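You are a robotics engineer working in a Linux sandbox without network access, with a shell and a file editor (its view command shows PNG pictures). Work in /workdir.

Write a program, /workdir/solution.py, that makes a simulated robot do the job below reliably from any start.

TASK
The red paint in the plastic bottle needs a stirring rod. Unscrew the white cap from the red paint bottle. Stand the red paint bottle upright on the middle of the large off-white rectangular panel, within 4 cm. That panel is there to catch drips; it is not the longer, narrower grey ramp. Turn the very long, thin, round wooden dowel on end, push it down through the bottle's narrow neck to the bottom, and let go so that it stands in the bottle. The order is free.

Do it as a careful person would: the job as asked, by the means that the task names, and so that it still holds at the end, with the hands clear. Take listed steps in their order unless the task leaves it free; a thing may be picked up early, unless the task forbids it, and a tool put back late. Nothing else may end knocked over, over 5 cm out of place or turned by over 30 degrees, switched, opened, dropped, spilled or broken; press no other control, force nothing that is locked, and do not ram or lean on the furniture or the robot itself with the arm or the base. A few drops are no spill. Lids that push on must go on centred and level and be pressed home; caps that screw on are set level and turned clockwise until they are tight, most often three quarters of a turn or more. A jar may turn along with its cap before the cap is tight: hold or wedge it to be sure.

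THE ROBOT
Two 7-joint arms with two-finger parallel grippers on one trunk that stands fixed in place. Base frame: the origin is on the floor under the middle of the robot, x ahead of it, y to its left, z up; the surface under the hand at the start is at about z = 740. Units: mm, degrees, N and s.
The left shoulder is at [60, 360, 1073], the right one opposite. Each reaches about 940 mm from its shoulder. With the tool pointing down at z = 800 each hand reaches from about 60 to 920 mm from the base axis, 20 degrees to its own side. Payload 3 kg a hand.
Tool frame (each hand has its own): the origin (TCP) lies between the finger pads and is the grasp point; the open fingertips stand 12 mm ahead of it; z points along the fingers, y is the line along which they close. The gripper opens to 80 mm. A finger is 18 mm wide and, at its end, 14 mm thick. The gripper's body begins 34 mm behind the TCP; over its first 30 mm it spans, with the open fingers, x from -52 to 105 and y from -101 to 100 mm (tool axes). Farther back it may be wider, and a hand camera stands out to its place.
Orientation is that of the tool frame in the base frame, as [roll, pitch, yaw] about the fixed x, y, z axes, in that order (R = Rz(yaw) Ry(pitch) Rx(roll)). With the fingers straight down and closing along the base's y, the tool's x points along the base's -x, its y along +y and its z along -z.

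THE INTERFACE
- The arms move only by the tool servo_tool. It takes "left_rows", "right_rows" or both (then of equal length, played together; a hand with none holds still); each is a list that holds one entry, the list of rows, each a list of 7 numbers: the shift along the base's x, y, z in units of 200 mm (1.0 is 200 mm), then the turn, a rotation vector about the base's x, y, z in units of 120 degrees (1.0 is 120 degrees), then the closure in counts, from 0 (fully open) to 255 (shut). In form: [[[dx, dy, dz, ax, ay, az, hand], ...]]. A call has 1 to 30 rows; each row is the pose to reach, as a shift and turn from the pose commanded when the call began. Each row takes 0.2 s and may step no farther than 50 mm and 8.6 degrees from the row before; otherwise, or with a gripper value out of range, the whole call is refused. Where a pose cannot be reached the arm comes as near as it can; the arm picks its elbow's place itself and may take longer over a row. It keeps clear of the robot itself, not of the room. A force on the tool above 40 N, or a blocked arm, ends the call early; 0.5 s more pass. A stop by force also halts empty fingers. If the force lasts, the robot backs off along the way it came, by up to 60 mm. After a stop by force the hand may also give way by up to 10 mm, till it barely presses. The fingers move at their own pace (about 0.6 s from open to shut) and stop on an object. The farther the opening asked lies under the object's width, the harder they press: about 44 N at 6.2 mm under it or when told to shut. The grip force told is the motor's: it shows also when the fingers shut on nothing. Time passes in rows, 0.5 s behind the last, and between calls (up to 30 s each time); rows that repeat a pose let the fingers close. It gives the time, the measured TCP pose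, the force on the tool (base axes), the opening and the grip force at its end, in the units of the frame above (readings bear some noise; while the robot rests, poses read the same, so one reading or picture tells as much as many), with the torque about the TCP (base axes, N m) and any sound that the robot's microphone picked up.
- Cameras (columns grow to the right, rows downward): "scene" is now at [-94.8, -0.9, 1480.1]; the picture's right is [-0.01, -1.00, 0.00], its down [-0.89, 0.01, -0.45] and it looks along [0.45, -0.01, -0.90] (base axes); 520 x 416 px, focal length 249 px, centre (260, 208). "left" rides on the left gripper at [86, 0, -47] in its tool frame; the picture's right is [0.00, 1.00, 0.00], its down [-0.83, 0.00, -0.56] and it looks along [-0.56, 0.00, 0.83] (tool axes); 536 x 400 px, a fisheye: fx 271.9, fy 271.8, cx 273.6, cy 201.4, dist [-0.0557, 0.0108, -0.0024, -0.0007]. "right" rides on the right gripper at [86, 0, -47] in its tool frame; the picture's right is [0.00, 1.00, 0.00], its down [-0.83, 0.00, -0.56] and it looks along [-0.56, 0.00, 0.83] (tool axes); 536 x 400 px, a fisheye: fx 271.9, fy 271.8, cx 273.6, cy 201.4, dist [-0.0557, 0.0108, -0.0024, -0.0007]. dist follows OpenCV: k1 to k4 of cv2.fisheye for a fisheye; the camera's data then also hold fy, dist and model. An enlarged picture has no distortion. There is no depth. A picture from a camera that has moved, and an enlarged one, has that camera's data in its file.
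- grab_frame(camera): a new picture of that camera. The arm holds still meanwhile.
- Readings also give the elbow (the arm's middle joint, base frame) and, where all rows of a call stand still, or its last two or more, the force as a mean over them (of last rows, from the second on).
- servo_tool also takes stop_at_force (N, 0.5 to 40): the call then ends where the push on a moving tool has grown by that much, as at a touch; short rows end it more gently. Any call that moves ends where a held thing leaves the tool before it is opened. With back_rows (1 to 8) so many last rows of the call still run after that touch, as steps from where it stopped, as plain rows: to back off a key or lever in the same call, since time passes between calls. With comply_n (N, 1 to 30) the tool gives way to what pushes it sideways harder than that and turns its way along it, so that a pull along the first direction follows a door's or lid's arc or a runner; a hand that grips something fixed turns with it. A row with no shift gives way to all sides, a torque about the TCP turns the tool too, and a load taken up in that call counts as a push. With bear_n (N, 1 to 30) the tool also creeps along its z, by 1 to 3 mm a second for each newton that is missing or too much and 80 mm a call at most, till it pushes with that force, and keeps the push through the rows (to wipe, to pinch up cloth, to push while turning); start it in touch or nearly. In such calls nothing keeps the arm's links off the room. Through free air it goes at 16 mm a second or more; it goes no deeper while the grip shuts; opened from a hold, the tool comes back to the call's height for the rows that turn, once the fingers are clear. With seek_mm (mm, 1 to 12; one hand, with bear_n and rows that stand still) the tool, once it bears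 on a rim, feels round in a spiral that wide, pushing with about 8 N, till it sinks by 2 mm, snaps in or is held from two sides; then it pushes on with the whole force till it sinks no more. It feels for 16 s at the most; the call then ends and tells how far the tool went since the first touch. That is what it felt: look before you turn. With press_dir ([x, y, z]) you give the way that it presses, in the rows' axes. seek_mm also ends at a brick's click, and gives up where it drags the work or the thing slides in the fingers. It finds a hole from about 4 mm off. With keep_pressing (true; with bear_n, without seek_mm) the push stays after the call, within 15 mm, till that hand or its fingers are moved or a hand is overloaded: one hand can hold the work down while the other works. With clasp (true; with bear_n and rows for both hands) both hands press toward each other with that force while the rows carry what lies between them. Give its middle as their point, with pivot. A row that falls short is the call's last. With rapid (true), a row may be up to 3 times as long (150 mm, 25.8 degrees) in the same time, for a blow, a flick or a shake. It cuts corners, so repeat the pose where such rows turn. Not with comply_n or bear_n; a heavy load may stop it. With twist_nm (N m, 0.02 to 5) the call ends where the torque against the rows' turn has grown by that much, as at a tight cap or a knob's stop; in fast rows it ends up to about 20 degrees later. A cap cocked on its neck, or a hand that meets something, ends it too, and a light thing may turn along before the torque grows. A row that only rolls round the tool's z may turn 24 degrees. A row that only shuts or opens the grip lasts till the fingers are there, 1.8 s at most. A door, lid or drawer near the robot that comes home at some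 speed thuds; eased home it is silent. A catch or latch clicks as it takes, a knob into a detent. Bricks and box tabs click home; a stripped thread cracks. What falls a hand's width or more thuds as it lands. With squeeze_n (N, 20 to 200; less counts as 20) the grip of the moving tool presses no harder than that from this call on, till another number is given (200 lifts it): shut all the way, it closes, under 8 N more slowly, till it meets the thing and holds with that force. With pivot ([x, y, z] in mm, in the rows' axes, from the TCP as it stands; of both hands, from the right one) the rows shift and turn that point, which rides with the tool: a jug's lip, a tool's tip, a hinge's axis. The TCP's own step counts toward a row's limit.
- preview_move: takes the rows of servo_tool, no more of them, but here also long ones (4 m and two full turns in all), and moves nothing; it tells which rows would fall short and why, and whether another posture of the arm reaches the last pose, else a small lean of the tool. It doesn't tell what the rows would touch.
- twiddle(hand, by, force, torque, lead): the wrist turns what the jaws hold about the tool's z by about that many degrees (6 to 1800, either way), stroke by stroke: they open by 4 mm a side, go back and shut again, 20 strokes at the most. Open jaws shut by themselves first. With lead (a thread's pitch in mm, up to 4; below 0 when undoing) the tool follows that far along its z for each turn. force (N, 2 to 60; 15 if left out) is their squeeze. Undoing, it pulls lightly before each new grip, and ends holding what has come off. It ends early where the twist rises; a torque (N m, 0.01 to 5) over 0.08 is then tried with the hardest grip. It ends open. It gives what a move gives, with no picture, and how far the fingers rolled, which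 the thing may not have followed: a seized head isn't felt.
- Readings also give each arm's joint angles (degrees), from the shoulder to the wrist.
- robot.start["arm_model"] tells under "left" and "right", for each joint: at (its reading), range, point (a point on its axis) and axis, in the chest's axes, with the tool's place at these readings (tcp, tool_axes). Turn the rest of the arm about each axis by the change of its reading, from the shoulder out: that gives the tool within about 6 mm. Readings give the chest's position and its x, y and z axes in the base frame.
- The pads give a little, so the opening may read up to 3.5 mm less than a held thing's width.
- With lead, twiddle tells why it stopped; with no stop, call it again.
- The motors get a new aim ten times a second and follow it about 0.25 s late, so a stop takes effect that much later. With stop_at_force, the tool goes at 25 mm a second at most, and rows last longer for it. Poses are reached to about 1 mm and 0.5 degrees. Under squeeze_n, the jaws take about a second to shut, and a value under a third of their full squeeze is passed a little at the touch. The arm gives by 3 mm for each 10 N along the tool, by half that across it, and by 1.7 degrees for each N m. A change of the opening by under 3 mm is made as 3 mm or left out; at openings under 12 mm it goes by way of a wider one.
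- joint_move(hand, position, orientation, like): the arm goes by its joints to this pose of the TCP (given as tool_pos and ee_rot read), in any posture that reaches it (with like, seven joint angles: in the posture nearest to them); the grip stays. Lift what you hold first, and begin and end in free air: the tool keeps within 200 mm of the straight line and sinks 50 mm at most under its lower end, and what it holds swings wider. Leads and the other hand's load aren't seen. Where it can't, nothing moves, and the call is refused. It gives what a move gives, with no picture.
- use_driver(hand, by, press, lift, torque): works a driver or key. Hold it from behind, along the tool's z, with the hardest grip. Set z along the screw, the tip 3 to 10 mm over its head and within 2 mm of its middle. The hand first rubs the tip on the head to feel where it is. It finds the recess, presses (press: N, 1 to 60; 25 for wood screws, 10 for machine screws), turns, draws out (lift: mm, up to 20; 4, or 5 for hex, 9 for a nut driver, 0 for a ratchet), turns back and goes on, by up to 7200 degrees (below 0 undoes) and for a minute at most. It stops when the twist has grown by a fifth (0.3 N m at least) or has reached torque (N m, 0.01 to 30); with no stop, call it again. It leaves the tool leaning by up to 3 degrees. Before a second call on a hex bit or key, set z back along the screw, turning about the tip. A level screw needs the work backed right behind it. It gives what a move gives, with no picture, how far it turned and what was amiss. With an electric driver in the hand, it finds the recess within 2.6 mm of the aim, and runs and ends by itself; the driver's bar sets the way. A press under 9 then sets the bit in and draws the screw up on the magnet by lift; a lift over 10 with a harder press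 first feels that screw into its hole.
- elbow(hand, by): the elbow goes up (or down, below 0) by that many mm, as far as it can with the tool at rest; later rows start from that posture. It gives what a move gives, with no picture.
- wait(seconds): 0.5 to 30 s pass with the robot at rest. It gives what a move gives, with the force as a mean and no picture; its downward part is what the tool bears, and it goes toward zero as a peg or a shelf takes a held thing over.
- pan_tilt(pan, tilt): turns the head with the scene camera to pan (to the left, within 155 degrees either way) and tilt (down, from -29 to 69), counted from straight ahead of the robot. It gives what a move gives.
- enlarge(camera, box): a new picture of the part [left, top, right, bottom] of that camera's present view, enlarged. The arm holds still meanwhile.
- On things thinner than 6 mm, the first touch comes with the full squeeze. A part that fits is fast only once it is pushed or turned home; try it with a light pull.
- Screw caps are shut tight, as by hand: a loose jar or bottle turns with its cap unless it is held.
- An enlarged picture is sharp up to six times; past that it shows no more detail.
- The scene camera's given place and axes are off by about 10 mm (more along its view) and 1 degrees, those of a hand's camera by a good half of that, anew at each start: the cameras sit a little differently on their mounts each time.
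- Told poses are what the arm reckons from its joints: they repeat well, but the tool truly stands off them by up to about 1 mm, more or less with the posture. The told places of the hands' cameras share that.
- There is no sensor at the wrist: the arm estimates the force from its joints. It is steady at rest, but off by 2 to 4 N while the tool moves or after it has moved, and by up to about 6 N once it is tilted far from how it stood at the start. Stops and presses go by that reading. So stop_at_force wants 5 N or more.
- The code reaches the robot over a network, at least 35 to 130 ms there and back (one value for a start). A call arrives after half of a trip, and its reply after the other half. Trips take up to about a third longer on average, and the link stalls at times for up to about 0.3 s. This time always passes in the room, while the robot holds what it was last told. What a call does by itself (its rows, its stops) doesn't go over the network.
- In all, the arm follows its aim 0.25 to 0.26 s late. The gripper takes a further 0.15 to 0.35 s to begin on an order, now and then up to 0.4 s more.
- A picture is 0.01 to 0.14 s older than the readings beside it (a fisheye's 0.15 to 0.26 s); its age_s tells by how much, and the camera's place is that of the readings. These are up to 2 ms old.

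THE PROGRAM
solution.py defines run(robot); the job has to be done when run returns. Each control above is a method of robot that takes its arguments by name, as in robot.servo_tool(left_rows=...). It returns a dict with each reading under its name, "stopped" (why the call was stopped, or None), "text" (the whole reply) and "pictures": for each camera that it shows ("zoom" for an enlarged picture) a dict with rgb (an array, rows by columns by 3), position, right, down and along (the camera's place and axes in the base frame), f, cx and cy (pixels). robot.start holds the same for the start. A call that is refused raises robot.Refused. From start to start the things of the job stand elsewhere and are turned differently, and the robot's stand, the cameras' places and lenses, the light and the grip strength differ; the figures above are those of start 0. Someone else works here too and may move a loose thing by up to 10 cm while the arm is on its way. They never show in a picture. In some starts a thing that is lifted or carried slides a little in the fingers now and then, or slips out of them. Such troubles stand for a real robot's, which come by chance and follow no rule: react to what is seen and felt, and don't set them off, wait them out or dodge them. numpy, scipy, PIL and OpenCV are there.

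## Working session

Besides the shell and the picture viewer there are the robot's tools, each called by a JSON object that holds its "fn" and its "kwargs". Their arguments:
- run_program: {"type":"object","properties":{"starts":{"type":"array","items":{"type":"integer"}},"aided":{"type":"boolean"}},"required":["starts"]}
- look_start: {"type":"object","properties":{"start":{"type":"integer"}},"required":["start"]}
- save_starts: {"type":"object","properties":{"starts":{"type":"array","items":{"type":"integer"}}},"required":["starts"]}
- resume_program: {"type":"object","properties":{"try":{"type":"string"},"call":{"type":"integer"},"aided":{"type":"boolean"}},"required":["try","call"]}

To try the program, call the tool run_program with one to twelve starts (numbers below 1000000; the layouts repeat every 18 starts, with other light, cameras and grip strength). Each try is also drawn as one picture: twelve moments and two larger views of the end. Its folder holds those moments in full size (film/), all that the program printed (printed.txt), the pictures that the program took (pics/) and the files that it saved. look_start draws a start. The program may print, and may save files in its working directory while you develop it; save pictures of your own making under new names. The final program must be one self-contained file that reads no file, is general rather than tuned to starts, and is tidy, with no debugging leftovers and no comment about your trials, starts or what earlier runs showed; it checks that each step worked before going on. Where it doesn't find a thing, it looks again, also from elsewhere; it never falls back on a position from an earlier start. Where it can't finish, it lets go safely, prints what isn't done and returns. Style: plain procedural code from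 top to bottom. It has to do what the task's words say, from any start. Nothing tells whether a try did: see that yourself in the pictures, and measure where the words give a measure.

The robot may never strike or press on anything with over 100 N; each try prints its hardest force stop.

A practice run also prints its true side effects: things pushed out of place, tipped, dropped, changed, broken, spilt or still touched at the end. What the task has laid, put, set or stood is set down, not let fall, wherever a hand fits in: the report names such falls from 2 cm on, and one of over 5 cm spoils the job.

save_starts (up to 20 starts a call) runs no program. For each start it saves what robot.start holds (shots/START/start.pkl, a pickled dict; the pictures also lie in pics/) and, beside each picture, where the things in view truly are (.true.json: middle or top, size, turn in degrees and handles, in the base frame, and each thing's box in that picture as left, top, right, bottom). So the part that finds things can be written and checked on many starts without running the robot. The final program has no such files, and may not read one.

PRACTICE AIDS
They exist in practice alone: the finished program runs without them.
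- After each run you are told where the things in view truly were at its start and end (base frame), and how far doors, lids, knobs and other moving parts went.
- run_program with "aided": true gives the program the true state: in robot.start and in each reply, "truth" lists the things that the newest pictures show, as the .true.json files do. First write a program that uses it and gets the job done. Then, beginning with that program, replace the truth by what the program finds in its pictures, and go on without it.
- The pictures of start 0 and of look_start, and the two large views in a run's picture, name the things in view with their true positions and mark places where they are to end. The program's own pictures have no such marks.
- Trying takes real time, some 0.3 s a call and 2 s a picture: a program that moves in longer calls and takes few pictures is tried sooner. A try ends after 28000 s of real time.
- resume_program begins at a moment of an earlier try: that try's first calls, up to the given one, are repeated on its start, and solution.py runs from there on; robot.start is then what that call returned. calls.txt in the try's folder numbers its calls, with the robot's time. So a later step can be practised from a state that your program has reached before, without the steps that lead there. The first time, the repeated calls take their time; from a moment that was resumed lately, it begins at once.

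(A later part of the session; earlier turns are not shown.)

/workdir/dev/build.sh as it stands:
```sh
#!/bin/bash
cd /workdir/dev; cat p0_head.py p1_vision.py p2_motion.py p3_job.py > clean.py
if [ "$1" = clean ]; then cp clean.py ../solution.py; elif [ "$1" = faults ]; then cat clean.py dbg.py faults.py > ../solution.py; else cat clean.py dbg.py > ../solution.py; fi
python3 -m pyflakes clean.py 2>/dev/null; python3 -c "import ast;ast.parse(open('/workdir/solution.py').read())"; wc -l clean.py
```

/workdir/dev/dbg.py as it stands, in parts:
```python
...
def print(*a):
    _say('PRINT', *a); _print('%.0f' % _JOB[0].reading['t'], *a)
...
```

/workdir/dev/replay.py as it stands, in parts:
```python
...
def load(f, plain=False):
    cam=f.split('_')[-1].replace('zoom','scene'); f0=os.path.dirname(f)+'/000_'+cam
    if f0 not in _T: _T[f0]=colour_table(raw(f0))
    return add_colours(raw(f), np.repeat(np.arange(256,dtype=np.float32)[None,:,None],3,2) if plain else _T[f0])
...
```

```bash
cd /workdir; python - <<'E'
import pickle,glob,re,numpy as np
for r in sorted(glob.glob('runs/087_*')):
    log=pickle.load(open(r+'/log.pkl','rb')); tr=open(r+'/trace.txt').read()
    s=[tuple(map(float,m)) for m in re.findall(r'find_hanging_dowel  -> \((.*?), (.*?), (.*?)\) < dowel_in_neck',tr)]
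    e=[l for l in log if l['tag'].startswith('dowel_in_neck')][-1]
    away=np.hypot(*(e['pic']['position']-e['bottle'])[:2])
    print(r, round(away), [round(np.radians(x[2])*away,2) for x in s], [round(e['pic']['position'][2]+away*x[1]-e['bottle'][2]-133,1) for x in s], [round(x[0]) for x in s])
E
grep -n "" runs/087_start10103/trace.txt | sed -n 105,175p | cut -c1-150; sed -n 112,130p runs/087_start837/trace.txt | cut -c1-150
```

```text
runs/087_start10030 39 [np.float64(5.48), np.float64(4.66)] [np.float64(-0.5), np.float64(-0.1)] [277, 277]
runs/087_start10042 49 [np.float64(5.62), np.float64(6.64)] [np.float64(-3.4), np.float64(-3.4)] [271, 271]
runs/087_start10075 39 [np.float64(5.35), np.float64(6.58)] [np.float64(-2.4), np.float64(-2.4)] [268, 269]
runs/087_start10077 59 [np.float64(5.6), np.float64(6.43)] [np.float64(-3.4), np.float64(-4.6)] [264, 264]
runs/087_start10080 58 [np.float64(5.66), np.float64(5.66)] [np.float64(-3.9), np.float64(-3.3)] [267, 260]
runs/087_start10087 48 [np.float64(5.34), np.float64(5.34)] [np.float64(-0.3), np.float64(-0.3)] [274, 274]
runs/087_start10102 61 [np.float64(5.71), np.float64(6.56)] [np.float64(-2.4), np.float64(-2.4)] [270, 271]
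runs/087_start10103 50 [np.float64(5.74), np.float64(5.05)] [np.float64(-0.5), np.float64(-0.5)] [270, 269]
runs/087_start10120 45 [np.float64(5.82), np.float64(5.03)] [np.float64(-3.0), np.float64(-3.0)] [268, 268]
runs/087_start505 39 [np.float64(5.33), np.float64(5.47)] [np.float64(-0.6), np.float64(-1.0)] [266, 258]
runs/087_start837 59 [np.float64(5.73), np.float64(6.55)] [np.float64(-3.0), np.float64(-3.0)] [267, 266]
runs/087_start879 46 [np.float64(5.41), np.float64(5.57)] [np.float64(-4.0), np.float64(-4.0)] [262, 256]
105: 128.4   r [402.9, -227.2, 1165.0] F[0.6, -0.7, 1.8] gap 79.7 G0.0 q -43 -55 44 135 35 90 -13  
106: 128.4 PIC 15 search<look_for_dowel 
107: 128.4 find_dowel  -> ([ 373.7 -348.2], [ 515.2 -102.2]) < search
108: 128.4 choose_dowel_grip  -> ([ 418.8 -269.7], 240.09, 50.00) < pick_dowel
109: 129.8   r [402.9, -227.0, 1165.0] F[0.7, -0.7, 1.9] gap 29.7 G0.1 q -43 -55 44 135 35 90 -13  
110: 132.9   r [419.2, -269.8, 1019.5] F[-0.3, 0.0, 1.7] gap 29.7 G0.1 q -33 -39 46 152 32 60 -71  
111: 134.5   r [419.2, -269.7, 880.5] F[-1.6, -1.4, 0.7] gap 29.7 G0.0 q -46 -16 67 160 30 29 -67  
112: 134.5 PIC 16 see_dowel<w 
113: 134.5 see_dowel (, [ 418.8 -269.7], 240.09, 25) -> ([ 422.  -271.6], 239.92, 86.95) < pinch_dowel
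114: 137.2   r [423.7, -268.8, 766.0] F[-0.5, -1.1, 1.6] gap 29.7 G0.0 q -118 -24 145 152 60 14 -90  
115: 137.2 PIC 17 see_dowel<w 
116: 137.2 see_dowel (, [ 423.8 -268.5], 239.92, 8) -> ([ 417.3 -264.8], 240.09, 105.58) < pinch_dowel
117: 138.3   r [417.4, -264.3, 760.9] F[-0.1, -0.9, 2.0] gap 29.7 G0.0 q -116 -25 145 152 65 15 -93  
118: 140.3   r [417.7, -264.6, 754.8] F[0.4, -0.8, 2.0] gap 29.7 G0.1 q -114 -27 144 151 69 16 -96  
119: 141.4   r [417.6, -264.8, 752.8] F[-0.2, -0.9, 2.3] gap 29.7 G0.0 q -115 -28 144 150 70 16 -96  
120: 141.4 touch_down (, right, 752.00) -> 0.80 < pinch_dowel
121: 141.4 PIC 18 see_dowel<w 
122: 141.4 see_dowel (, [ 417.3 -264.8], 240.09, 7) -> ([ 417.5 -264.9], 240.19, 102.98) < pinch_dowel
123: 142.8   r [417.6, -264.8, 752.9] F[-0.1, -0.9, 2.4] gap 3.8 G40.1 q -115 -28 144 150 70 16 -96  
124: 144.5   r [417.3, -264.7, 780.2] F[-2.6, -0.3, -0.2] gap 3.8 G39.9 q -108 -22 136 154 60 17 -89  
125: 146.8   r [417.2, -264.9, 930.2] F[-2.1, 0.3, -0.6] gap 3.8 G40.0 q -40 -29 60 158 38 44 -72  
126: 146.8 pinch_dowel  -> None < pick_dowel
127: 150.8   r [447.8, -165.6, 955.2] F[-1.9, -0.7, 0.9] gap 3.8 G40.0 q -57 -38 80 140 47 65 5  
128: 154.5   r [478.0, -66.9, 980.0] F[-1.5, -0.6, 1.7] gap 3.8 G40.2 q -59 -48 83 132 69 70 76  
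129: 158.3   r [477.9, -76.2, 1093.7] F[-1.3, -0.7, 4.7] gap 3.8 G40.0 q -55 -12 65 144 104 92 42  
130: 158.3 PIC 19 measure_tip<w 
131: 160.1   r [413.2, -27.8, 1045.3] F[-1.1, -0.9, 4.5] gap 3.8 G39.8 q -47 -16 69 153 115 91 35  
132: 160.1 PIC 20 measure_tip<w 
133: 162.2   r [477.9, -76.1, 1093.7] F[-2.1, 0.3, 4.5] gap 3.8 G40.3 q -55 -12 65 144 104 92 42  
134: 163.9   r [541.8, -28.5, 1045.2] F[-1.6, -0.6, 5.1] gap 3.8 G40.4 q -43 24 64 129 91 61 34  
135: 163.9 PIC 21 measure_tip<w 
136: 165.8   r [478.1, -75.7, 1093.7] F[-1.3, -0.2, 3.2] gap 3.8 G39.9 q -60 -15 70 144 106 95 42  
137: 165.8 find_hanging_dowel  -> None < measure_tip
138: 165.8 find_hanging_dowel  -> None < measure_tip
139: 167.6   r [422.1, -32.1, 1045.7] F[-0.8, -0.7, 6.1] gap 3.8 G39.9 q -54 -16 73 152 114 93 36  
140: 167.6 PIC 22 measure_tip<w 
141: 169.4   r [478.3, -76.6, 1093.7] F[-0.4, -1.0, 5.8] gap 3.8 G40.2 q -60 -14 69 144 105 95 42  
142: 171.4   r [552.7, -22.2, 1045.0] F[-1.3, -0.3, 5.5] gap 3.8 G39.7 q -43 29 65 127 88 58 35  
143: 171.4 PIC 23 measure_tip<w 
144: 173.5   r [478.1, -76.1, 1093.4] F[-2.6, -2.3, 4.5] gap 3.8 G40.3 q -91 18 106 143 90 66 39  
145: 173.5 find_hanging_dowel  -> None < measure_tip
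146: 173.5 find_hanging_dowel  -> (305.94, 0.21, 2.60) < measure_tip
147: 175.4   r [402.1, -20.2, 1045.0] F[-1.2, -0.6, 4.3] gap 3.8 G40.0 q -85 17 110 152 104 63 26  
148: 175.4 PIC 24 measure_tip<w 
149: 177.5   r [477.9, -75.9, 1093.1] F[-0.3, 0.6, 5.2] gap 3.8 G39.9 q -90 18 106 143 90 66 39  
150: 179.3   r [531.7, -33.9, 1045.6] F[-1.5, -1.5, 4.9] gap 3.8 G40.2 q -48 25 68 131 90 60 34  
151: 179.3 PIC 25 measure_tip<w 
152: 181.2   r [478.0, -76.4, 1094.2] F[-1.2, -0.3, 4.4] gap 3.8 G40.4 q -92 17 107 143 91 67 39  
153: 181.2 find_hanging_dowel  -> (232.03, 0.19, 3.00) < measure_tip
154: 181.2 find_hanging_dowel  -> None < measure_tip
155: 181.2 measure_tip RAISED the dowel's lower end is not to be seen
156: 181.2 PRINT Setback: the dowel's lower end is not to be seen.
157: 184.9   r [477.5, -66.9, 979.7] F[-1.7, -1.0, 0.2] gap 3.8 G39.8 q -105 2 138 138 18 37 108  
158: 188.7   r [448.1, -165.5, 955.4] F[-0.3, -1.1, 1.5] gap 3.8 G40.2 q -110 8 135 143 -1 48 42  
159: 192.4   r [416.9, -264.5, 930.4] F[-1.1, -0.1, 1.1] gap 3.8 G40.4 q -115 25 125 158 -32 41 -21  
160: 194.9   r [417.1, -264.3, 780.2] F[-1.3, -0.2, 0.0] gap 3.8 G39.6 q -118 -19 145 155 52 13 -83  
161: 196.9   r [417.1, -264.5, 759.9] F[-1.7, 1.5, 0.2] gap 3.8 G40.1 q -114 -26 143 151 67 16 -94  
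162: 198.7   r [417.2, -264.4, 754.9] F[-0.9, 1.4, 0.3] gap 3.8 G40.0 q -114 -27 144 151 69 16 -96  
163: 200.9   r [417.1, -264.6, 752.9] F[-1.6, 0.4, -0.7] gap 3.8 G40.4 q -111 -29 142 150 72 18 -98 stopped in row 9 (right hand): the force on the to
164: 202.1   r [417.1, -264.7, 752.9] F[-1.3, 0.3, -0.7] gap 3.8 G40.0 q -111 -29 142 150 72 18 -98 stopped in row 3 (right hand): the force on the to
165: 202.1 touch_down (, right, 752.00) -> 0.90 < let_go
166: 203.2   r [417.0, -264.6, 752.9] F[-1.4, 0.5, -0.7] gap 9.5 G0.1 q -111 -29 142 150 72 18 -98  
167: 204.2   r [417.0, -264.7, 752.9] F[-1.4, 0.3, -0.4] gap 27.5 G0.1 q -111 -29 142 150 72 18 -98  
168: 206.7   r [417.0, -264.5, 914.9] F[-0.7, -2.0, 0.0] gap 27.5 G0.0 q -44 -28 65 158 40 41 -74  
169: 206.7 PIC 26 dowel_in_neck<w 
170: 206.7 find_hanging_dowel  -> None < dowel_in_neck
171: 206.7 dowel_in_neck  -> False < stand_dowel
172: 208.3   r [417.0, -264.5, 914.9] F[-0.9, -2.2, -0.2] gap 79.9 G0.0 q -44 -28 65 158 40 41 -74  
173: 210.1   r [417.3, -264.5, 1060.0] F[-1.5, -1.8, -0.7] gap 79.9 G0.0 q -37 -45 46 148 33 70 -73  
174: 213.2   r [404.8, -225.7, 1165.2] F[-2.5, -0.6, -0.2] gap 79.9 G0.0 q -47 -59 46 134 38 93 -16  
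175: 213.2 PIC 27 search<look_for_dowel 
 134.1   r [459.5, -70.6, 914.8] F[-0.3, -0.1, 0.7] gap 80.0 G0.1 q -27 7 61 143 9 27 -64  
 135.9   r [458.7, -70.2, 1060.4] F[-0.2, 0.5, 0.0] gap 80.0 G0.0 q -23 -19 53 133 32 56 -78  
 140.4   r [406.3, -227.2, 1165.1] F[-1.0, 0.8, -0.5] gap 80.0 G0.2 q -38 -51 42 135 31 87 -10  
 140.4 PIC 18 search<look_for_dowel 
 140.4 find_dowel  -> ([ 375.3 -345.9], [ 519.  -101.2]) < search
 140.4 choose_dowel_grip  -> ([ 421.2 -267.9], 239.57, 50.00) < pick_dowel
 141.8   r [405.6, -227.4, 1164.8] F[0.6, 0.5, -0.3] gap 30.6 G0.1 q -38 -51 42 135 31 87 -10  
 144.9   r [421.8, -267.0, 1019.6] F[-1.8, -0.3, -0.8] gap 30.6 G0.1 q -28 -35 42 152 27 58 -67  
 146.5   r [421.9, -267.4, 879.9] F[1.4, -0.2, -1.1] gap 30.6 G0.2 q -38 -11 57 160 21 28 -60  
 146.5 PIC 19 see_dowel<w 
 146.5 see_dowel (, [ 421.2 -267.9], 239.57, 25) -> ([ 422.1 -268.4], 239.46, 87.68) < pinch_dowel
 148.9   r [424.0, -265.4, 766.0] F[0.3, 0.1, -0.9] gap 30.6 G0.0 q -24 21 27 153 -53 12 -5  
 148.9 PIC 20 see_dowel<w 
 148.9 see_dowel (, [ 423.5 -266. ], 239.46, 8) -> ([ 427.1 -268.1], 239.66, 37.81) < pinch_dowel
 148.9 pinch_dowel RAISED the dowel has been moved along its length
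 148.9 PRINT Setback: the dowel has been moved along its length.
 150.1   r [423.9, -265.5, 766.1] F[0.1, 0.0, -0.8] gap 35.5 G0.0 q -24 21 27 153 -53 12 -5  
 151.2   r [423.9, -265.5, 766.1] F[0.1, -0.1, -0.9] gap 54.6 G0.1 q -24 21 27 153 -53 12 -5  
 153.8   r [423.8, -265.6, 914.9] F[1.2, -0.6, -0.1] gap 54.6 G0.1 q -37 -21 57 158 30 37 -67  
```

```bash
cd /workdir; dev/build.sh clean; cmp solution.py dev/final_v13.py && echo same; diff dev/final_v10.py solution.py
```

```text
1109 clean.py
same
316c316,317
<     """Heading and slope from the level left camera to the dowel's lowest visible point, or None.
---
>     """Heading and slope from the level left camera to the dowel's lowest visible point, and the angle that its
>     thickness takes up; or None.
319c320,321
<     slope, heading = np.mgrid[0.3:-0.8:-0.004, ahead - 22:ahead + 22:0.2]
---
>     step = 0.2
>     slope, heading = np.mgrid[0.3:-0.8:-0.004, ahead - 22:ahead + 22:step]
337c339
<             return np.polyval(line, rows[-1]), slope[rows[-1], 0]
---
>             return np.polyval(line, rows[-1]), slope[rows[-1], 0], width * step
460a463,468
> def lift_elbow(job):
>     """Takes the right elbow back up if it has swung outward, where wrist and forearm could meet a tall thing."""
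>     if job.reading["right_elbow"][1] < RIGHT_SHOULDER[1] - 70:
>         job.reading = job.robot.elbow(hand="right", by=250)
> 
> 
857c865
<             scores = np.minimum(spare, 10) - 0.2 * abs(offsets - 50) - 0.02 * heading
---
>             scores = np.minimum(spare, 25) - 0.2 * abs(offsets - 50) - 0.02 * heading
869c877
<     lines = wooden_lines(look(job, "right"), 60)
---
>     lines, pieces = wooden_lines(look(job, "right"), 60), []
876,877c884,887
<             return nearest, heading + turn, last
<     raise Setback("the dowel is not where it was")
---
>             pieces.append((nearest, heading + turn, last))
>     expect(pieces, "the dowel is not where it was")
>     places, headings, reaches = zip(*pieces)
>     return places[0], headings[0], max(reaches)
882c892
<     rest = BENCH + FINGERTIP
---
>     rest, top = BENCH + FINGERTIP, DOWEL_LENGTH / 2 - offset
885a896
>     lift_elbow(job)
887c898,900
<     shift = reach + offset - DOWEL_LENGTH / 2
---
>     shift = reach - top
>     if reach > 95:  # the end may lie outside the picture
>         shift = max(shift, 0)
891c904,905
<     place, heading, _ = see_dowel(job, place, heading, 8)
---
>     place, heading, reach = see_dowel(job, place, heading, 8)
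>     expect(reach > min(top, 85) - 25, "the dowel has been moved along its length")
926,928c940
<     """Moves the hand with the dowel, and notes the way back.
< 
<     An elbow that has swung outward is taken back up, lest the forearm come down on a tall thing."""
---
>     """Moves the hand with the dowel, and notes the way back."""
932,933c944
<     if job.reading["right_elbow"][1] < RIGHT_SHOULDER[1] - 100:
<         job.reading = job.robot.elbow(hand="right", by=250)
---
>     lift_elbow(job)
955c966
<     (a, b), ((heading_a, slope_a), (heading_b, slope_b)) = eye - np.array(hands), sights
---
>     (a, b), ((heading_a, slope_a, _), (heading_b, slope_b, _)) = eye - np.array(hands), sights
959a971,987
> def dowel_in_neck(job, thinnest=0.0):
>     """Whether the left camera sees the dowel rise out of the neck.
> 
>     thinnest is how thick it has to look at least; one that passes behind the neck looks thinner than it is."""
>     if job.empty_neck is None:
>         return False
>     pic = look(job, "left")
>     eye, away = pic["position"], distance(pic["position"], job.bottle)
>     sight = find_hanging_dowel(pic, job.empty_neck, heading_of(job.bottle - eye))
>     if sight is None:
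>         return False
>     heading, slope, angle = sight
>     low = eye + away * point(toward(heading), slope)
>     return (distance(low, job.bottle) < 12 and abs(low[2] - job.bottle[2] - MOUTH) < 8
>             and away * np.radians(angle) > thinnest)
> 
> 
967c995
<     beside = mouth + (0, -105, 20)
---
>     beside = mouth + (0, -105, 30)
973c1001
<     expect(abs(dip) < 25 and abs(tip[0]) < 15 and tip[2] < -150, "the dowel has shifted in the fingers")
---
>     expect(abs(dip) < 25 and abs(tip[0]) < 15 and 150 < -tip[2] < length + 45, "the dowel has shifted in the fingers")
976c1004
<     go_on_with_dowel(job, mouth + 20 * UP - tip, 90, dip, speed=20)
---
>     go_on_with_dowel(job, mouth + 30 * UP - tip, 90, dip, speed=20)
977a1006,1007
>     move(job, "right", mouth - 25 * UP - tip, speed=3, guard=10)
>     expect(dowel_in_neck(job, 1.8 * DOWEL_RADIUS), "the dowel has missed the neck")
984,996d1013
< def dowel_stands(job):
<     """Whether the left camera sees the dowel rise out of the neck."""
<     if job.empty_neck is None:
<         return False
<     pic = look(job, "left")
<     eye = pic["position"]
<     sight = find_hanging_dowel(pic, job.empty_neck, heading_of(job.bottle - eye))
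<     if sight is None:
<         return False
<     low = eye + distance(eye, job.bottle) * point(toward(sight[0]), sight[1])
<     return distance(low, job.bottle) < 12 and abs(low[2] - job.bottle[2] - MOUTH) < 8
< 
< 
998c1015
<     if not dowel_stands(job):
---
>     if not dowel_in_neck(job):
1000c1017
<         expect(dowel_stands(job), "the dowel does not stand in the bottle")
---
>         expect(dowel_in_neck(job), "the dowel does not stand in the bottle")
```

{"fn": "run_program", "kwargs": {"starts": [880,881,882,883,884,885,886,887,888,889,890,891]}}

```text
start 880: the program ran to its end; ended at 249 s after 153 calls; force stops 0; side effects: none; picture: runs/088_start880/film.png
truly, at the start (base frame, mm): red paint bottle middle [441.0, 38.0, 806.0], turned 60.0 degrees; spare floor panel middle [475.0, 386.0, 744.0], turned -82.0 degrees; wooden dowel middle [450.0, -222.0, 742.0], turned -30.0 degrees; lid middle [441.0, 38.0, 862.0], turned 60.0 degrees; spare wheel middle [670.0, -245.0, 751.0], turned -90.0 degrees
truly, at the end (base frame, mm): red paint bottle middle [471.0, 381.0, 814.0], turned 57.0 degrees; spare floor panel middle [475.0, 386.0, 744.0], turned -82.0 degrees; wooden dowel middle [472.0, 387.0, 892.0], turned 176.0 degrees; lid middle [458.0, -73.0, 754.0], turned -59.0 degrees; model skip middle [680.0, 5.0, 763.0], turned 0.0 degrees; spare wheel middle [670.0, -245.0, 751.0], turned -90.0 degrees; model timber middle [735.0, -138.0, 747.0], turned -85.0 degrees; model timber middle [760.0, -75.0, 747.0], turned -104.0 degrees; model timber middle [750.0, -160.0, 747.0], turned -86.0 degrees
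truly, parts that move: near cab door turns from 0 (shut) to 80 (open) degrees: 0 at the start, 0 to 0 on the way, 0 at the end; far cab door turns from 0 (shut) to 80 (open) degrees: 0 at the start, 0 to 0 on the way, 0 at the end; truck front wheels turns from 0 (shut) to 360 (open) degrees: -0 at the start, -0 to -0 on the way, -0 at the end
The open bottle stands on the panel with the dowel in it.

start 881: the program ran to its end; ended at 258 s after 156 calls; force stops 0; side effects: none; picture: runs/088_start881/film.png
truly, at the start (base frame, mm): red paint bottle middle [582.0, 156.0, 806.0], turned -97.0 degrees; spare floor panel middle [410.0, 251.0, 744.0], turned -82.0 degrees; wooden dowel middle [450.0, -172.0, 742.0], turned -30.0 degrees; lid middle [582.0, 156.0, 862.0], turned -97.0 degrees; spare wheel middle [670.0, -195.0, 751.0], turned -90.0 degrees; far cab door middle [549.0, -495.0, 899.0], turned to 0.0 degrees (shut 0.0, open 80.0); paint brush middle [764.0, 341.0, 745.0], turned 5.0 degrees; model skip middle [680.0, 55.0, 763.0], turned 0.0 degrees; green battery middle [680.0, -300.0, 750.0], turned -86.0 degrees; model timber middle [750.0, -110.0, 747.0], turned -86.0 degrees; model timber middle [735.0, -88.0, 747.0], turned -85.0 degrees; yellow duster middle [773.0, 206.0, 740.0], its own corners [[673.0, 310.0, 741.0], [667.0, 112.0, 741.0], [866.0, 106.0, 742.0], [872.0, 303.0, 741.0]], 100% lying open; model pallet middle [775.0, -205.0, 745.0], turned -99.0 degrees
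truly, at the end (base frame, mm): red paint bottle middle [405.0, 248.0, 814.0], turned -99.0 degrees; spare floor panel middle [410.0, 251.0, 744.0], turned -82.0 degrees; wooden dowel middle [405.0, 255.0, 892.0], turned -180.0 degrees; lid middle [429.0, -72.0, 754.0], turned 146.0 degrees; model skip middle [680.0, 55.0, 763.0], turned 0.0 degrees; spare wheel middle [670.0, -195.0, 751.0], turned -90.0 degrees; model timber middle [735.0, -88.0, 747.0], turned -85.0 degrees; model timber middle [750.0, -110.0, 747.0], turned -86.0 degrees; model timber middle [760.0, -25.0, 747.0], turned -104.0 degrees
truly, parts that move: far cab door turns from 0 (shut) to 80 (open) degrees: 0 at the start, 0 to 0 on the way, 0 at the end; near cab door turns from 0 (shut) to 80 (open) degrees: 0 at the start, 0 to 0 on the way, 0 at the end; truck front wheels turns from 0 (shut) to 360 (open) degrees: -0 at the start, -0 to -0 on the way, -0 at the end
The open bottle stands on the panel with the dowel in it.

start 882: the program ran to its end; ended at 250 s after 155 calls; force stops 0; side effects: none; picture: runs/088_start882/film.png
truly, at the start (base frame, mm): red paint bottle middle [396.0, 56.0, 806.0], turned -92.0 degrees; spare floor panel middle [472.0, 371.0, 744.0], turned -19.0 degrees; wooden dowel middle [450.0, -222.0, 742.0], turned -30.0 degrees; lid middle [396.0, 56.0, 862.0], turned -92.0 degrees; spare wheel middle [670.0, -245.0, 751.0], turned -90.0 degrees; model skip middle [680.0, 5.0, 763.0], turned 0.0 degrees; model timber middle [735.0, -138.0, 747.0], turned -85.0 degrees
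truly, at the end (base frame, mm): red paint bottle middle [477.0, 376.0, 814.0], turned -92.0 degrees; spare floor panel middle [472.0, 371.0, 744.0], turned -19.0 degrees; wooden dowel middle [477.0, 383.0, 892.0], turned 175.0 degrees; lid middle [445.0, -67.0, 754.0], turned 153.0 degrees; model skip middle [680.0, 5.0, 763.0], turned 0.0 degrees; spare wheel middle [670.0, -245.0, 751.0], turned -90.0 degrees; model timber middle [735.0, -138.0, 747.0], turned -85.0 degrees; model timber middle [760.0, -75.0, 747.0], turned -104.0 degrees; model timber middle [750.0, -160.0, 747.0], turned -86.0 degrees
truly, parts that move: near cab door turns from 0 (shut) to 80 (open) degrees: 0 at the start, 0 to 0 on the way, 0 at the end; far cab door turns from 0 (shut) to 80 (open) degrees: 0 at the start, 0 to 0 on the way, 0 at the end; truck front wheels turns from 0 (shut) to 360 (open) degrees: -0 at the start, -0 to -0 on the way, -0 at the end
The open bottle stands on the panel with the dowel in it.

start 883: the program ran to its end; ended at 262 s after 161 calls; force stops 0; side effects: none; picture: runs/088_start883/film.png
truly, at the start (base frame, mm): red paint bottle middle [334.0, -14.0, 806.0], turned 152.0 degrees; spare floor panel middle [465.0, 433.0, 744.0], turned -65.0 degrees; wooden dowel middle [400.0, -222.0, 742.0], turned -30.0 degrees; spare wheel middle [620.0, -245.0, 751.0], turned -90.0 degrees; green battery middle [630.0, -350.0, 750.0], turned -86.0 degrees; model pallet middle [725.0, -255.0, 745.0], turned -99.0 degrees; model timber middle [700.0, -160.0, 747.0], turned -86.0 degrees; model timber middle [685.0, -138.0, 747.0], turned -85.0 degrees; far cab door middle [499.0, -545.0, 899.0], turned to 0.0 degrees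 (shut 0.0, open 80.0); lid middle [334.0, -14.0, 862.0], turned 152.0 degrees; model timber middle [710.0, -75.0, 747.0], turned -104.0 degrees; model pallet middle [745.0, -375.0, 745.0], turned -69.0 degrees; blue model drum middle [845.0, -150.0, 771.0], turned -90.0 degrees; model pallet middle [825.0, -290.0, 745.0], turned -117.0 degrees; model skip middle [630.0, 5.0, 763.0], turned 0.0 degrees; blue model drum middle [858.0, -108.0, 771.0], turned -20.0 degrees
truly, at the end (base frame, mm): red paint bottle middle [456.0, 432.0, 814.0], turned 152.0 degrees; spare floor panel middle [465.0, 433.0, 744.0], turned -65.0 degrees; wooden dowel middle [457.0, 426.0, 892.0], turned -178.0 degrees; lid middle [403.0, -67.0, 754.0], turned 38.0 degrees; model skip middle [630.0, 5.0, 763.0], turned 0.0 degrees; model timber middle [685.0, -138.0, 747.0], turned -85.0 degrees; spare wheel middle [620.0, -245.0, 751.0], turned -90.0 degrees; model timber middle [710.0, -75.0, 747.0], turned -104.0 degrees; model timber middle [700.0, -160.0, 747.0], turned -86.0 degrees; cup of nuts middle [755.0, 15.0, 770.0], turned -90.0 degrees
truly, parts that move: far cab door turns from 0 (shut) to 80 (open) degrees: 0 at the start, 0 to 0 on the way, 0 at the end; near cab door turns from 0 (shut) to 80 (open) degrees: 0 at the start, 0 to 0 on the way, 0 at the end; truck front wheels turns from 0 (shut) to 360 (open) degrees: -0 at the start, -0 to -0 on the way, -0 at the end; drill switch turns from 0 (shut) to 24 (open) degrees: -0 at the start, -0 to -0 on the way, -0 at the end
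The open bottle stands on the panel with the dowel in it.

start 884: the program ran to its end; ended at 238 s after 149 calls; force stops 0; side effects: none; picture: runs/088_start884/film.png
truly, at the start (base frame, mm): red paint bottle middle [481.0, 37.0, 806.0], turned -3.0 degrees; spare floor panel middle [492.0, 364.0, 744.0], turned -66.0 degrees; wooden dowel middle [450.0, -222.0, 742.0], turned -30.0 degrees; lid middle [481.0, 37.0, 862.0], turned -3.0 degrees; paint brush middle [764.0, 291.0, 745.0], turned 5.0 degrees; far cab door middle [549.0, -545.0, 899.0], turned to 0.0 degrees (shut 0.0, open 80.0); spare wheel middle [670.0, -245.0, 751.0], turned -90.0 degrees; paint stirrer middle [791.0, 334.0, 744.0], turned -10.0 degrees
truly, at the end (base frame, mm): red paint bottle middle [491.0, 361.0, 814.0], turned -3.0 degrees; spare floor panel middle [492.0, 364.0, 744.0], turned -66.0 degrees; wooden dowel middle [486.0, 363.0, 892.0], turned 178.0 degrees; lid middle [458.0, -74.0, 754.0], turned -46.0 degrees; model skip middle [680.0, 5.0, 763.0], turned 0.0 degrees; spare wheel middle [670.0, -245.0, 751.0], turned -90.0 degrees; model timber middle [735.0, -138.0, 747.0], turned -85.0 degrees; model timber middle [760.0, -75.0, 747.0], turned -104.0 degrees; model timber middle [750.0, -160.0, 747.0], turned -86.0 degrees
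truly, parts that move: far cab door turns from 0 (shut) to 80 (open) degrees: 0 at the start, 0 to 0 on the way, 0 at the end; near cab door turns from 0 (shut) to 80 (open) degrees: 0 at the start, 0 to 0 on the way, 0 at the end; truck front wheels turns from 0 (shut) to 360 (open) degrees: -0 at the start, -0 to -0 on the way, -0 at the end
Setback: the right hand lost what it held.
The open bottle stands on the panel with the dowel in it.

start 885: the program ran to its end; ended at 250 s after 160 calls; force stops 0; side effects: none; picture: runs/088_start885/film.png
truly, at the start (base frame, mm): red paint bottle middle [401.0, 151.0, 806.0], turned 121.0 degrees; spare floor panel middle [465.0, 431.0, 744.0], turned -24.0 degrees; wooden dowel middle [450.0, -172.0, 742.0], turned -30.0 degrees; lid middle [401.0, 151.0, 862.0], turned 121.0 degrees; model skip middle [680.0, 55.0, 763.0], turned 0.0 degrees
truly, at the end (base frame, mm): red paint bottle middle [468.0, 428.0, 814.0], turned 122.0 degrees; spare floor panel middle [465.0, 431.0, 744.0], turned -24.0 degrees; wooden dowel middle [467.0, 434.0, 892.0], turned -179.0 degrees; lid middle [437.0, -73.0, 754.0], turned 6.0 degrees; model skip middle [680.0, 55.0, 763.0], turned 0.0 degrees; spare wheel middle [670.0, -195.0, 751.0], turned -90.0 degrees; model timber middle [735.0, -88.0, 747.0], turned -85.0 degrees; model timber middle [750.0, -110.0, 747.0], turned -86.0 degrees; model timber middle [760.0, -25.0, 747.0], turned -104.0 degrees
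truly, parts that move: near cab door turns from 0 (shut) to 80 (open) degrees: 0 at the start, 0 to 0 on the way, 0 at the end; far cab door turns from 0 (shut) to 80 (open) degrees: 0 at the start, 0 to 0 on the way, 0 at the end; truck front wheels turns from 0 (shut) to 360 (open) degrees: -0 at the start, -0 to -0 on the way, -0 at the end
The open bottle stands on the panel with the dowel in it.

start 886: the program ran to its end; ended at 245 s after 151 calls; force stops 0; side effects: none; picture: runs/088_start886/film.png
truly, at the start (base frame, mm): red paint bottle middle [567.0, -95.0, 806.0], turned 23.0 degrees; spare floor panel middle [435.0, 119.0, 744.0], turned -74.0 degrees; wooden dowel middle [450.0, -272.0, 742.0], turned -30.0 degrees; lid middle [567.0, -95.0, 862.0], turned 23.0 degrees; far cab door middle [549.0, -595.0, 899.0], turned to 0.0 degrees (shut 0.0, open 80.0); model skip middle [680.0, -45.0, 763.0], turned 0.0 degrees; near cab door middle [375.0, -595.0, 899.0], turned to 0.0 degrees (shut 0.0, open 80.0); yellow duster middle [773.0, 106.0, 740.0], its own corners [[673.0, 210.0, 741.0], [667.0, 12.0, 741.0], [866.0, 6.0, 742.0], [872.0, 203.0, 741.0]], 100% lying open
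truly, at the end (base frame, mm): red paint bottle middle [431.0, 113.0, 814.0], turned 23.0 degrees; spare floor panel middle [435.0, 119.0, 744.0], turned -74.0 degrees; wooden dowel middle [430.0, 119.0, 892.0], turned -178.0 degrees; lid middle [429.0, -181.0, 754.0], turned -94.0 degrees; model skip middle [680.0, -45.0, 763.0], turned 0.0 degrees; spare wheel middle [670.0, -295.0, 751.0], turned -90.0 degrees; model timber middle [735.0, -188.0, 747.0], turned -85.0 degrees; model timber middle [750.0, -210.0, 747.0], turned -86.0 degrees; model timber middle [760.0, -125.0, 747.0], turned -104.0 degrees; green battery middle [680.0, -400.0, 750.0], turned -86.0 degrees
truly, parts that move: far cab door turns from 0 (shut) to 80 (open) degrees: 0 at the start, 0 to 0 on the way, 0 at the end; near cab door turns from 0 (shut) to 80 (open) degrees: 0 at the start, 0 to 0 on the way, 0 at the end; truck front wheels turns from 0 (shut) to 360 (open) degrees: -0 at the start, -0 to -0 on the way, -0 at the end
The open bottle stands on the panel with the dowel in it.

start 887: the program ran to its end; ended at 249 s after 154 calls; force stops 0; side effects: none; picture: runs/088_start887/film.png
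truly, at the start (base frame, mm): red paint bottle middle [412.0, 50.0, 806.0], turned 3.0 degrees; spare floor panel middle [476.0, 311.0, 744.0], turned 21.0 degrees; wooden dowel middle [450.0, -222.0, 742.0], turned -30.0 degrees; lid middle [412.0, 50.0, 862.0], turned 3.0 degrees; paint brush middle [764.0, 291.0, 745.0], turned 5.0 degrees; paint stirrer middle [791.0, 334.0, 744.0], turned -10.0 degrees; mixing cup middle [870.0, 430.0, 770.0], turned -90.0 degrees; sanding block middle [830.0, 515.0, 753.0], turned -2.0 degrees; spare wheel middle [670.0, -245.0, 751.0], turned -90.0 degrees
truly, at the end (base frame, mm): red paint bottle middle [475.0, 314.0, 814.0], turned 4.0 degrees; spare floor panel middle [476.0, 311.0, 744.0], turned 21.0 degrees; wooden dowel middle [476.0, 321.0, 892.0], turned 179.0 degrees; lid middle [455.0, -67.0, 754.0], turned -116.0 degrees; model skip middle [680.0, 5.0, 763.0], turned 0.0 degrees; spare wheel middle [670.0, -245.0, 751.0], turned -90.0 degrees; model timber middle [735.0, -138.0, 747.0], turned -85.0 degrees; model timber middle [760.0, -75.0, 747.0], turned -104.0 degrees; model timber middle [750.0, -160.0, 747.0], turned -86.0 degrees
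truly, parts that move: near cab door turns from 0 (shut) to 80 (open) degrees: 0 at the start, 0 to 0 on the way, 0 at the end; far cab door turns from 0 (shut) to 80 (open) degrees: 0 at the start, 0 to 0 on the way, 0 at the end; truck front wheels turns from 0 (shut) to 360 (open) degrees: -0 at the start, -0 to -0 on the way, -0 at the end
The open bottle stands on the panel with the dowel in it.

start 888: the program ran to its end; ended at 269 s after 162 calls; force stops 0; side effects: none; picture: runs/088_start888/film.png
truly, at the start (base frame, mm): red paint bottle middle [568.0, 34.0, 806.0], turned -50.0 degrees; spare floor panel middle [455.0, 440.0, 744.0], turned 146.0 degrees; wooden dowel middle [450.0, -272.0, 742.0], turned -30.0 degrees; lid middle [568.0, 34.0, 862.0], turned -50.0 degrees; paint brush middle [764.0, 241.0, 745.0], turned 5.0 degrees; paint stirrer middle [791.0, 284.0, 744.0], turned -10.0 degrees; mixing cup middle [870.0, 380.0, 770.0], turned -90.0 degrees; yellow duster middle [773.0, 106.0, 740.0], its own corners [[673.0, 210.0, 741.0], [667.0, 12.0, 741.0], [866.0, 6.0, 742.0], [872.0, 203.0, 741.0]], 100% lying open; spare wheel middle [670.0, -295.0, 751.0], turned -90.0 degrees; paint pot middle [895.0, 290.0, 763.0], turned -90.0 degrees
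truly, at the end (base frame, mm): red paint bottle middle [448.0, 445.0, 814.0], turned -48.0 degrees; spare floor panel middle [455.0, 440.0, 744.0], turned 146.0 degrees; wooden dowel middle [441.0, 444.0, 892.0], turned -177.0 degrees; lid middle [460.0, -68.0, 754.0], turned -163.0 degrees; model skip middle [680.0, -45.0, 763.0], turned 0.0 degrees; model timber middle [735.0, -188.0, 747.0], turned -85.0 degrees; model timber middle [760.0, -125.0, 747.0], turned -104.0 degrees
truly, parts that move: near cab door turns from 0 (shut) to 80 (open) degrees: 0 at the start, 0 to 0 on the way, 0 at the end; far cab door turns from 0 (shut) to 80 (open) degrees: 0 at the start, 0 to 0 on the way, 0 at the end; truck front wheels turns from 0 (shut) to 360 (open) degrees: -0 at the start, -0 to -0 on the way, -0 at the end
The open bottle stands on the panel with the dowel in it.

start 889: the program ran to its end; ended at 255 s after 163 calls; force stops 0; side effects: none; picture: runs/088_start889/film.png
truly, at the start (base frame, mm): red paint bottle middle [454.0, 20.0, 806.0], turned -114.0 degrees; spare floor panel middle [496.0, 521.0, 744.0], turned -42.0 degrees; wooden dowel middle [500.0, -172.0, 742.0], turned -30.0 degrees; lid middle [454.0, 20.0, 862.0], turned -114.0 degrees; spare wheel middle [720.0, -195.0, 751.0], turned -90.0 degrees; green battery middle [730.0, -300.0, 750.0], turned -86.0 degrees
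truly, at the end (base frame, mm): red paint bottle middle [480.0, 525.0, 814.0], turned -112.0 degrees; spare floor panel middle [496.0, 521.0, 744.0], turned -42.0 degrees; wooden dowel middle [474.0, 524.0, 892.0], turned -176.0 degrees; lid middle [469.0, -71.0, 754.0], turned 131.0 degrees; model skip middle [730.0, 55.0, 763.0], turned 0.0 degrees; spare wheel middle [720.0, -195.0, 751.0], turned -90.0 degrees
truly, parts that move: far cab door turns from 0 (shut) to 80 (open) degrees: 0 at the start, 0 to 0 on the way, 0 at the end; near cab door turns from 0 (shut) to 80 (open) degrees: 0 at the start, 0 to 0 on the way, 0 at the end; truck front wheels turns from 0 (shut) to 360 (open) degrees: -0 at the start, -0 to -0 on the way, -0 at the end
The open bottle stands on the panel with the dowel in it.

start 890: the program ran to its end; ended at 253 s after 157 calls; force stops 0; side effects: none; picture: runs/088_start890/film.png
truly, at the start (base frame, mm): red paint bottle middle [564.0, -103.0, 806.0], turned 85.0 degrees; spare floor panel middle [414.0, 382.0, 744.0], turned -178.0 degrees; wooden dowel middle [450.0, -272.0, 742.0], turned -30.0 degrees; lid middle [564.0, -103.0, 862.0], turned 85.0 degrees; paint brush middle [764.0, 241.0, 745.0], turned 5.0 degrees; yellow duster middle [773.0, 106.0, 740.0], its own corners [[673.0, 210.0, 741.0], [667.0, 12.0, 741.0], [866.0, 6.0, 742.0], [872.0, 203.0, 741.0]], 100% lying open; paint stirrer middle [791.0, 284.0, 744.0], turned -10.0 degrees; spare wheel middle [670.0, -295.0, 751.0], turned -90.0 degrees; far cab door middle [549.0, -595.0, 899.0], turned to 0.0 degrees (shut 0.0, open 80.0); model skip middle [680.0, -45.0, 763.0], turned 0.0 degrees; paint pot middle [895.0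, 290.0, 763.0], turned -90.0 degrees
truly, at the end (base frame, mm): red paint bottle middle [422.0, 378.0, 814.0], turned 81.0 degrees; spare floor panel middle [414.0, 382.0, 744.0], turned -178.0 degrees; wooden dowel middle [428.0, 378.0, 892.0], turned 178.0 degrees; lid middle [462.0, -68.0, 754.0], turned -33.0 degrees; model skip middle [680.0, -45.0, 763.0], turned 0.0 degrees; model timber middle [735.0, -188.0, 747.0], turned -85.0 degrees; model timber middle [760.0, -125.0, 747.0], turned -104.0 degrees
truly, parts that move: far cab door turns from 0 (shut) to 80 (open) degrees: 0 at the start, 0 to 0 on the way, 0 at the end; near cab door turns from 0 (shut) to 80 (open) degrees: 0 at the start, 0 to 0 on the way, 0 at the end; truck front wheels turns from 0 (shut) to 360 (open) degrees: -0 at the start, -0 to -0 on the way, -0 at the end
The open bottle stands on the panel with the dowel in it.

start 891: the program ran to its end; ended at 291 s after 188 calls; force stops 0; side effects: none; picture: runs/088_start891/film.png
truly, at the start (base frame, mm): red paint bottle middle [415.0, 277.0, 806.0], turned -8.0 degrees; spare floor panel middle [456.0, 525.0, 744.0], turned 139.0 degrees; wooden dowel middle [450.0, -222.0, 742.0], turned -30.0 degrees; lid middle [415.0, 277.0, 862.0], turned -8.0 degrees; model skip middle [680.0, 5.0, 763.0], turned 0.0 degrees
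truly, at the end (base frame, mm): red paint bottle middle [456.0, 529.0, 814.0], turned 0.0 degrees; spare floor panel middle [456.0, 525.0, 744.0], turned 139.0 degrees; wooden dowel middle [454.0, 536.0, 892.0], turned -168.0 degrees; lid middle [558.0, -65.0, 754.0], turned -116.0 degrees; model skip middle [680.0, 5.0, 763.0], turned 0.0 degrees; spare wheel middle [670.0, -245.0, 751.0], turned -90.0 degrees; model timber middle [735.0, -138.0, 747.0], turned -85.0 degrees; model timber middle [760.0, -75.0, 747.0], turned -104.0 degrees; model timber middle [750.0, -160.0, 747.0], turned -86.0 degrees
truly, parts that move: near cab door turns from 0 (shut) to 80 (open) degrees: 0 at the start, 0 to 0 on the way, 0 at the end; far cab door turns from 0 (shut) to 80 (open) degrees: 0 at the start, 0 to 0 on the way, 0 at the end; truck front wheels turns from 0 (shut) to 360 (open) degrees: -0 at the start, -0 to -0 on the way, -0 at the end; drill switch turns from 0 (shut) to 24 (open) degrees: -0 at the start, -0 to -0 on the way, -0 at the end
The open bottle stands on the panel with the dowel in it.
```

```bash
cd /workdir; awk '{printf "%s:%s:%.1f ", $1, substr($4,1,1), $2-p; p=$2}' runs/088_start884/calls.txt; echo; ls runs/088_start884/pics/*.png | xargs -n1 basename | tr '\n' ' '
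```

```text
1:s:2.0 2:g:0.1 3:s:2.2 4:g:0.0 5:s:2.7 6:s:2.5 7:g:0.1 8:s:1.4 9:g:0.1 10:s:2.9 11:g:0.0 12:s:3.0 13:g:0.1 14:g:0.4 15:s:4.9 16:s:3.0 17:s:1.7 18:g:0.0 19:s:1.4 20:s:1.9 21:s:1.0 22:s:1.2 23:g:0.1 24:s:1.5 25:s:1.2 26:s:1.9 27:s:1.7 28:s:3.5 29:s:1.2 30:s:0.9 31:s:1.4 32:s:3.6 33:s:1.1 34:s:3.6 35:s:1.1 36:s:1.0 37:s:0.9 38:s:3.6 39:s:1.2 40:s:3.5 41:s:1.2 42:s:0.9 43:s:1.6 44:s:3.6 45:s:1.1 46:s:3.6 47:s:1.1 48:s:1.5 49:s:1.1 50:s:1.2 51:s:1.0 52:g:0.0 53:s:4.1 54:s:1.1 55:s:2.0 56:s:1.8 57:s:1.2 58:s:1.9 59:s:2.2 60:s:1.9 61:s:1.6 62:s:1.7 63:s:3.9 64:s:1.7 65:s:1.4 66:s:1.0 67:s:1.3 68:g:0.1 69:s:2.2 70:g:0.1 71:s:1.7 72:s:1.8 73:s:4.6 74:g:0.0 75:s:1.4 76:s:3.1 77:s:1.6 78:e:1.7 79:g:0.0 80:s:2.3 81:g:0.1 82:s:1.1 83:s:0.8 84:s:1.7 85:s:1.2 86:g:0.0 87:s:1.3 88:s:1.8 89:s:2.3 90:s:3.7 91:s:3.8 92:s:3.7 93:g:0.1 94:s:1.8 95:g:0.0 96:s:1.8 97:s:2.0 98:g:0.0 99:s:2.0 100:s:1.1 101:s:2.4 102:s:4.3 103:g:0.1 104:s:4.0 105:s:3.9 106:s:1.8 107:s:2.4 108:s:1.5 109:s:1.1 110:s:1.2 111:s:1.6 112:s:2.3 113:g:0.1 114:s:1.4 115:g:0.1 116:s:3.7 117:g:0.1 118:s:3.7 119:g:0.0 120:s:3.7 121:g:0.1 122:s:1.5 123:g:0.1 124:s:1.5 125:g:0.0 126:s:1.5 127:g:0.1 128:s:1.5 129:g:0.1 130:s:1.5 131:g:0.1 132:s:1.6 133:g:0.0 134:s:1.5 135:g:0.1 136:s:3.6 137:g:0.1 138:p:1.6 139:e:0.1 140:s:1.6 141:s:1.8 142:s:2.6 143:s:1.7 144:s:1.2 145:s:1.2 146:s:1.5 147:s:2.6 148:s:4.9 149:g:0.1 
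000_left.png 000_right.png 000_scene.png 002_left.png 004_right.png 008_right.png 010_right.png 013_right.png 015_right.png 016_right.png 021_right.png 027_right.png 064_left.png 084_right.png 087_left.png 092_right.png 098_right.png 100_right.png 106_right.png 114_left.png 117_left.png 120_left.png 126_left.png 138_left.png 140_left.png 142_left.png 145_left.png 147_left.png 149_left.png 151_left.png 153_left.png 155_left.png 158_left.png 160_left.png 162_left.png 164_left.png 166_zoom.png 178_left.png 
```

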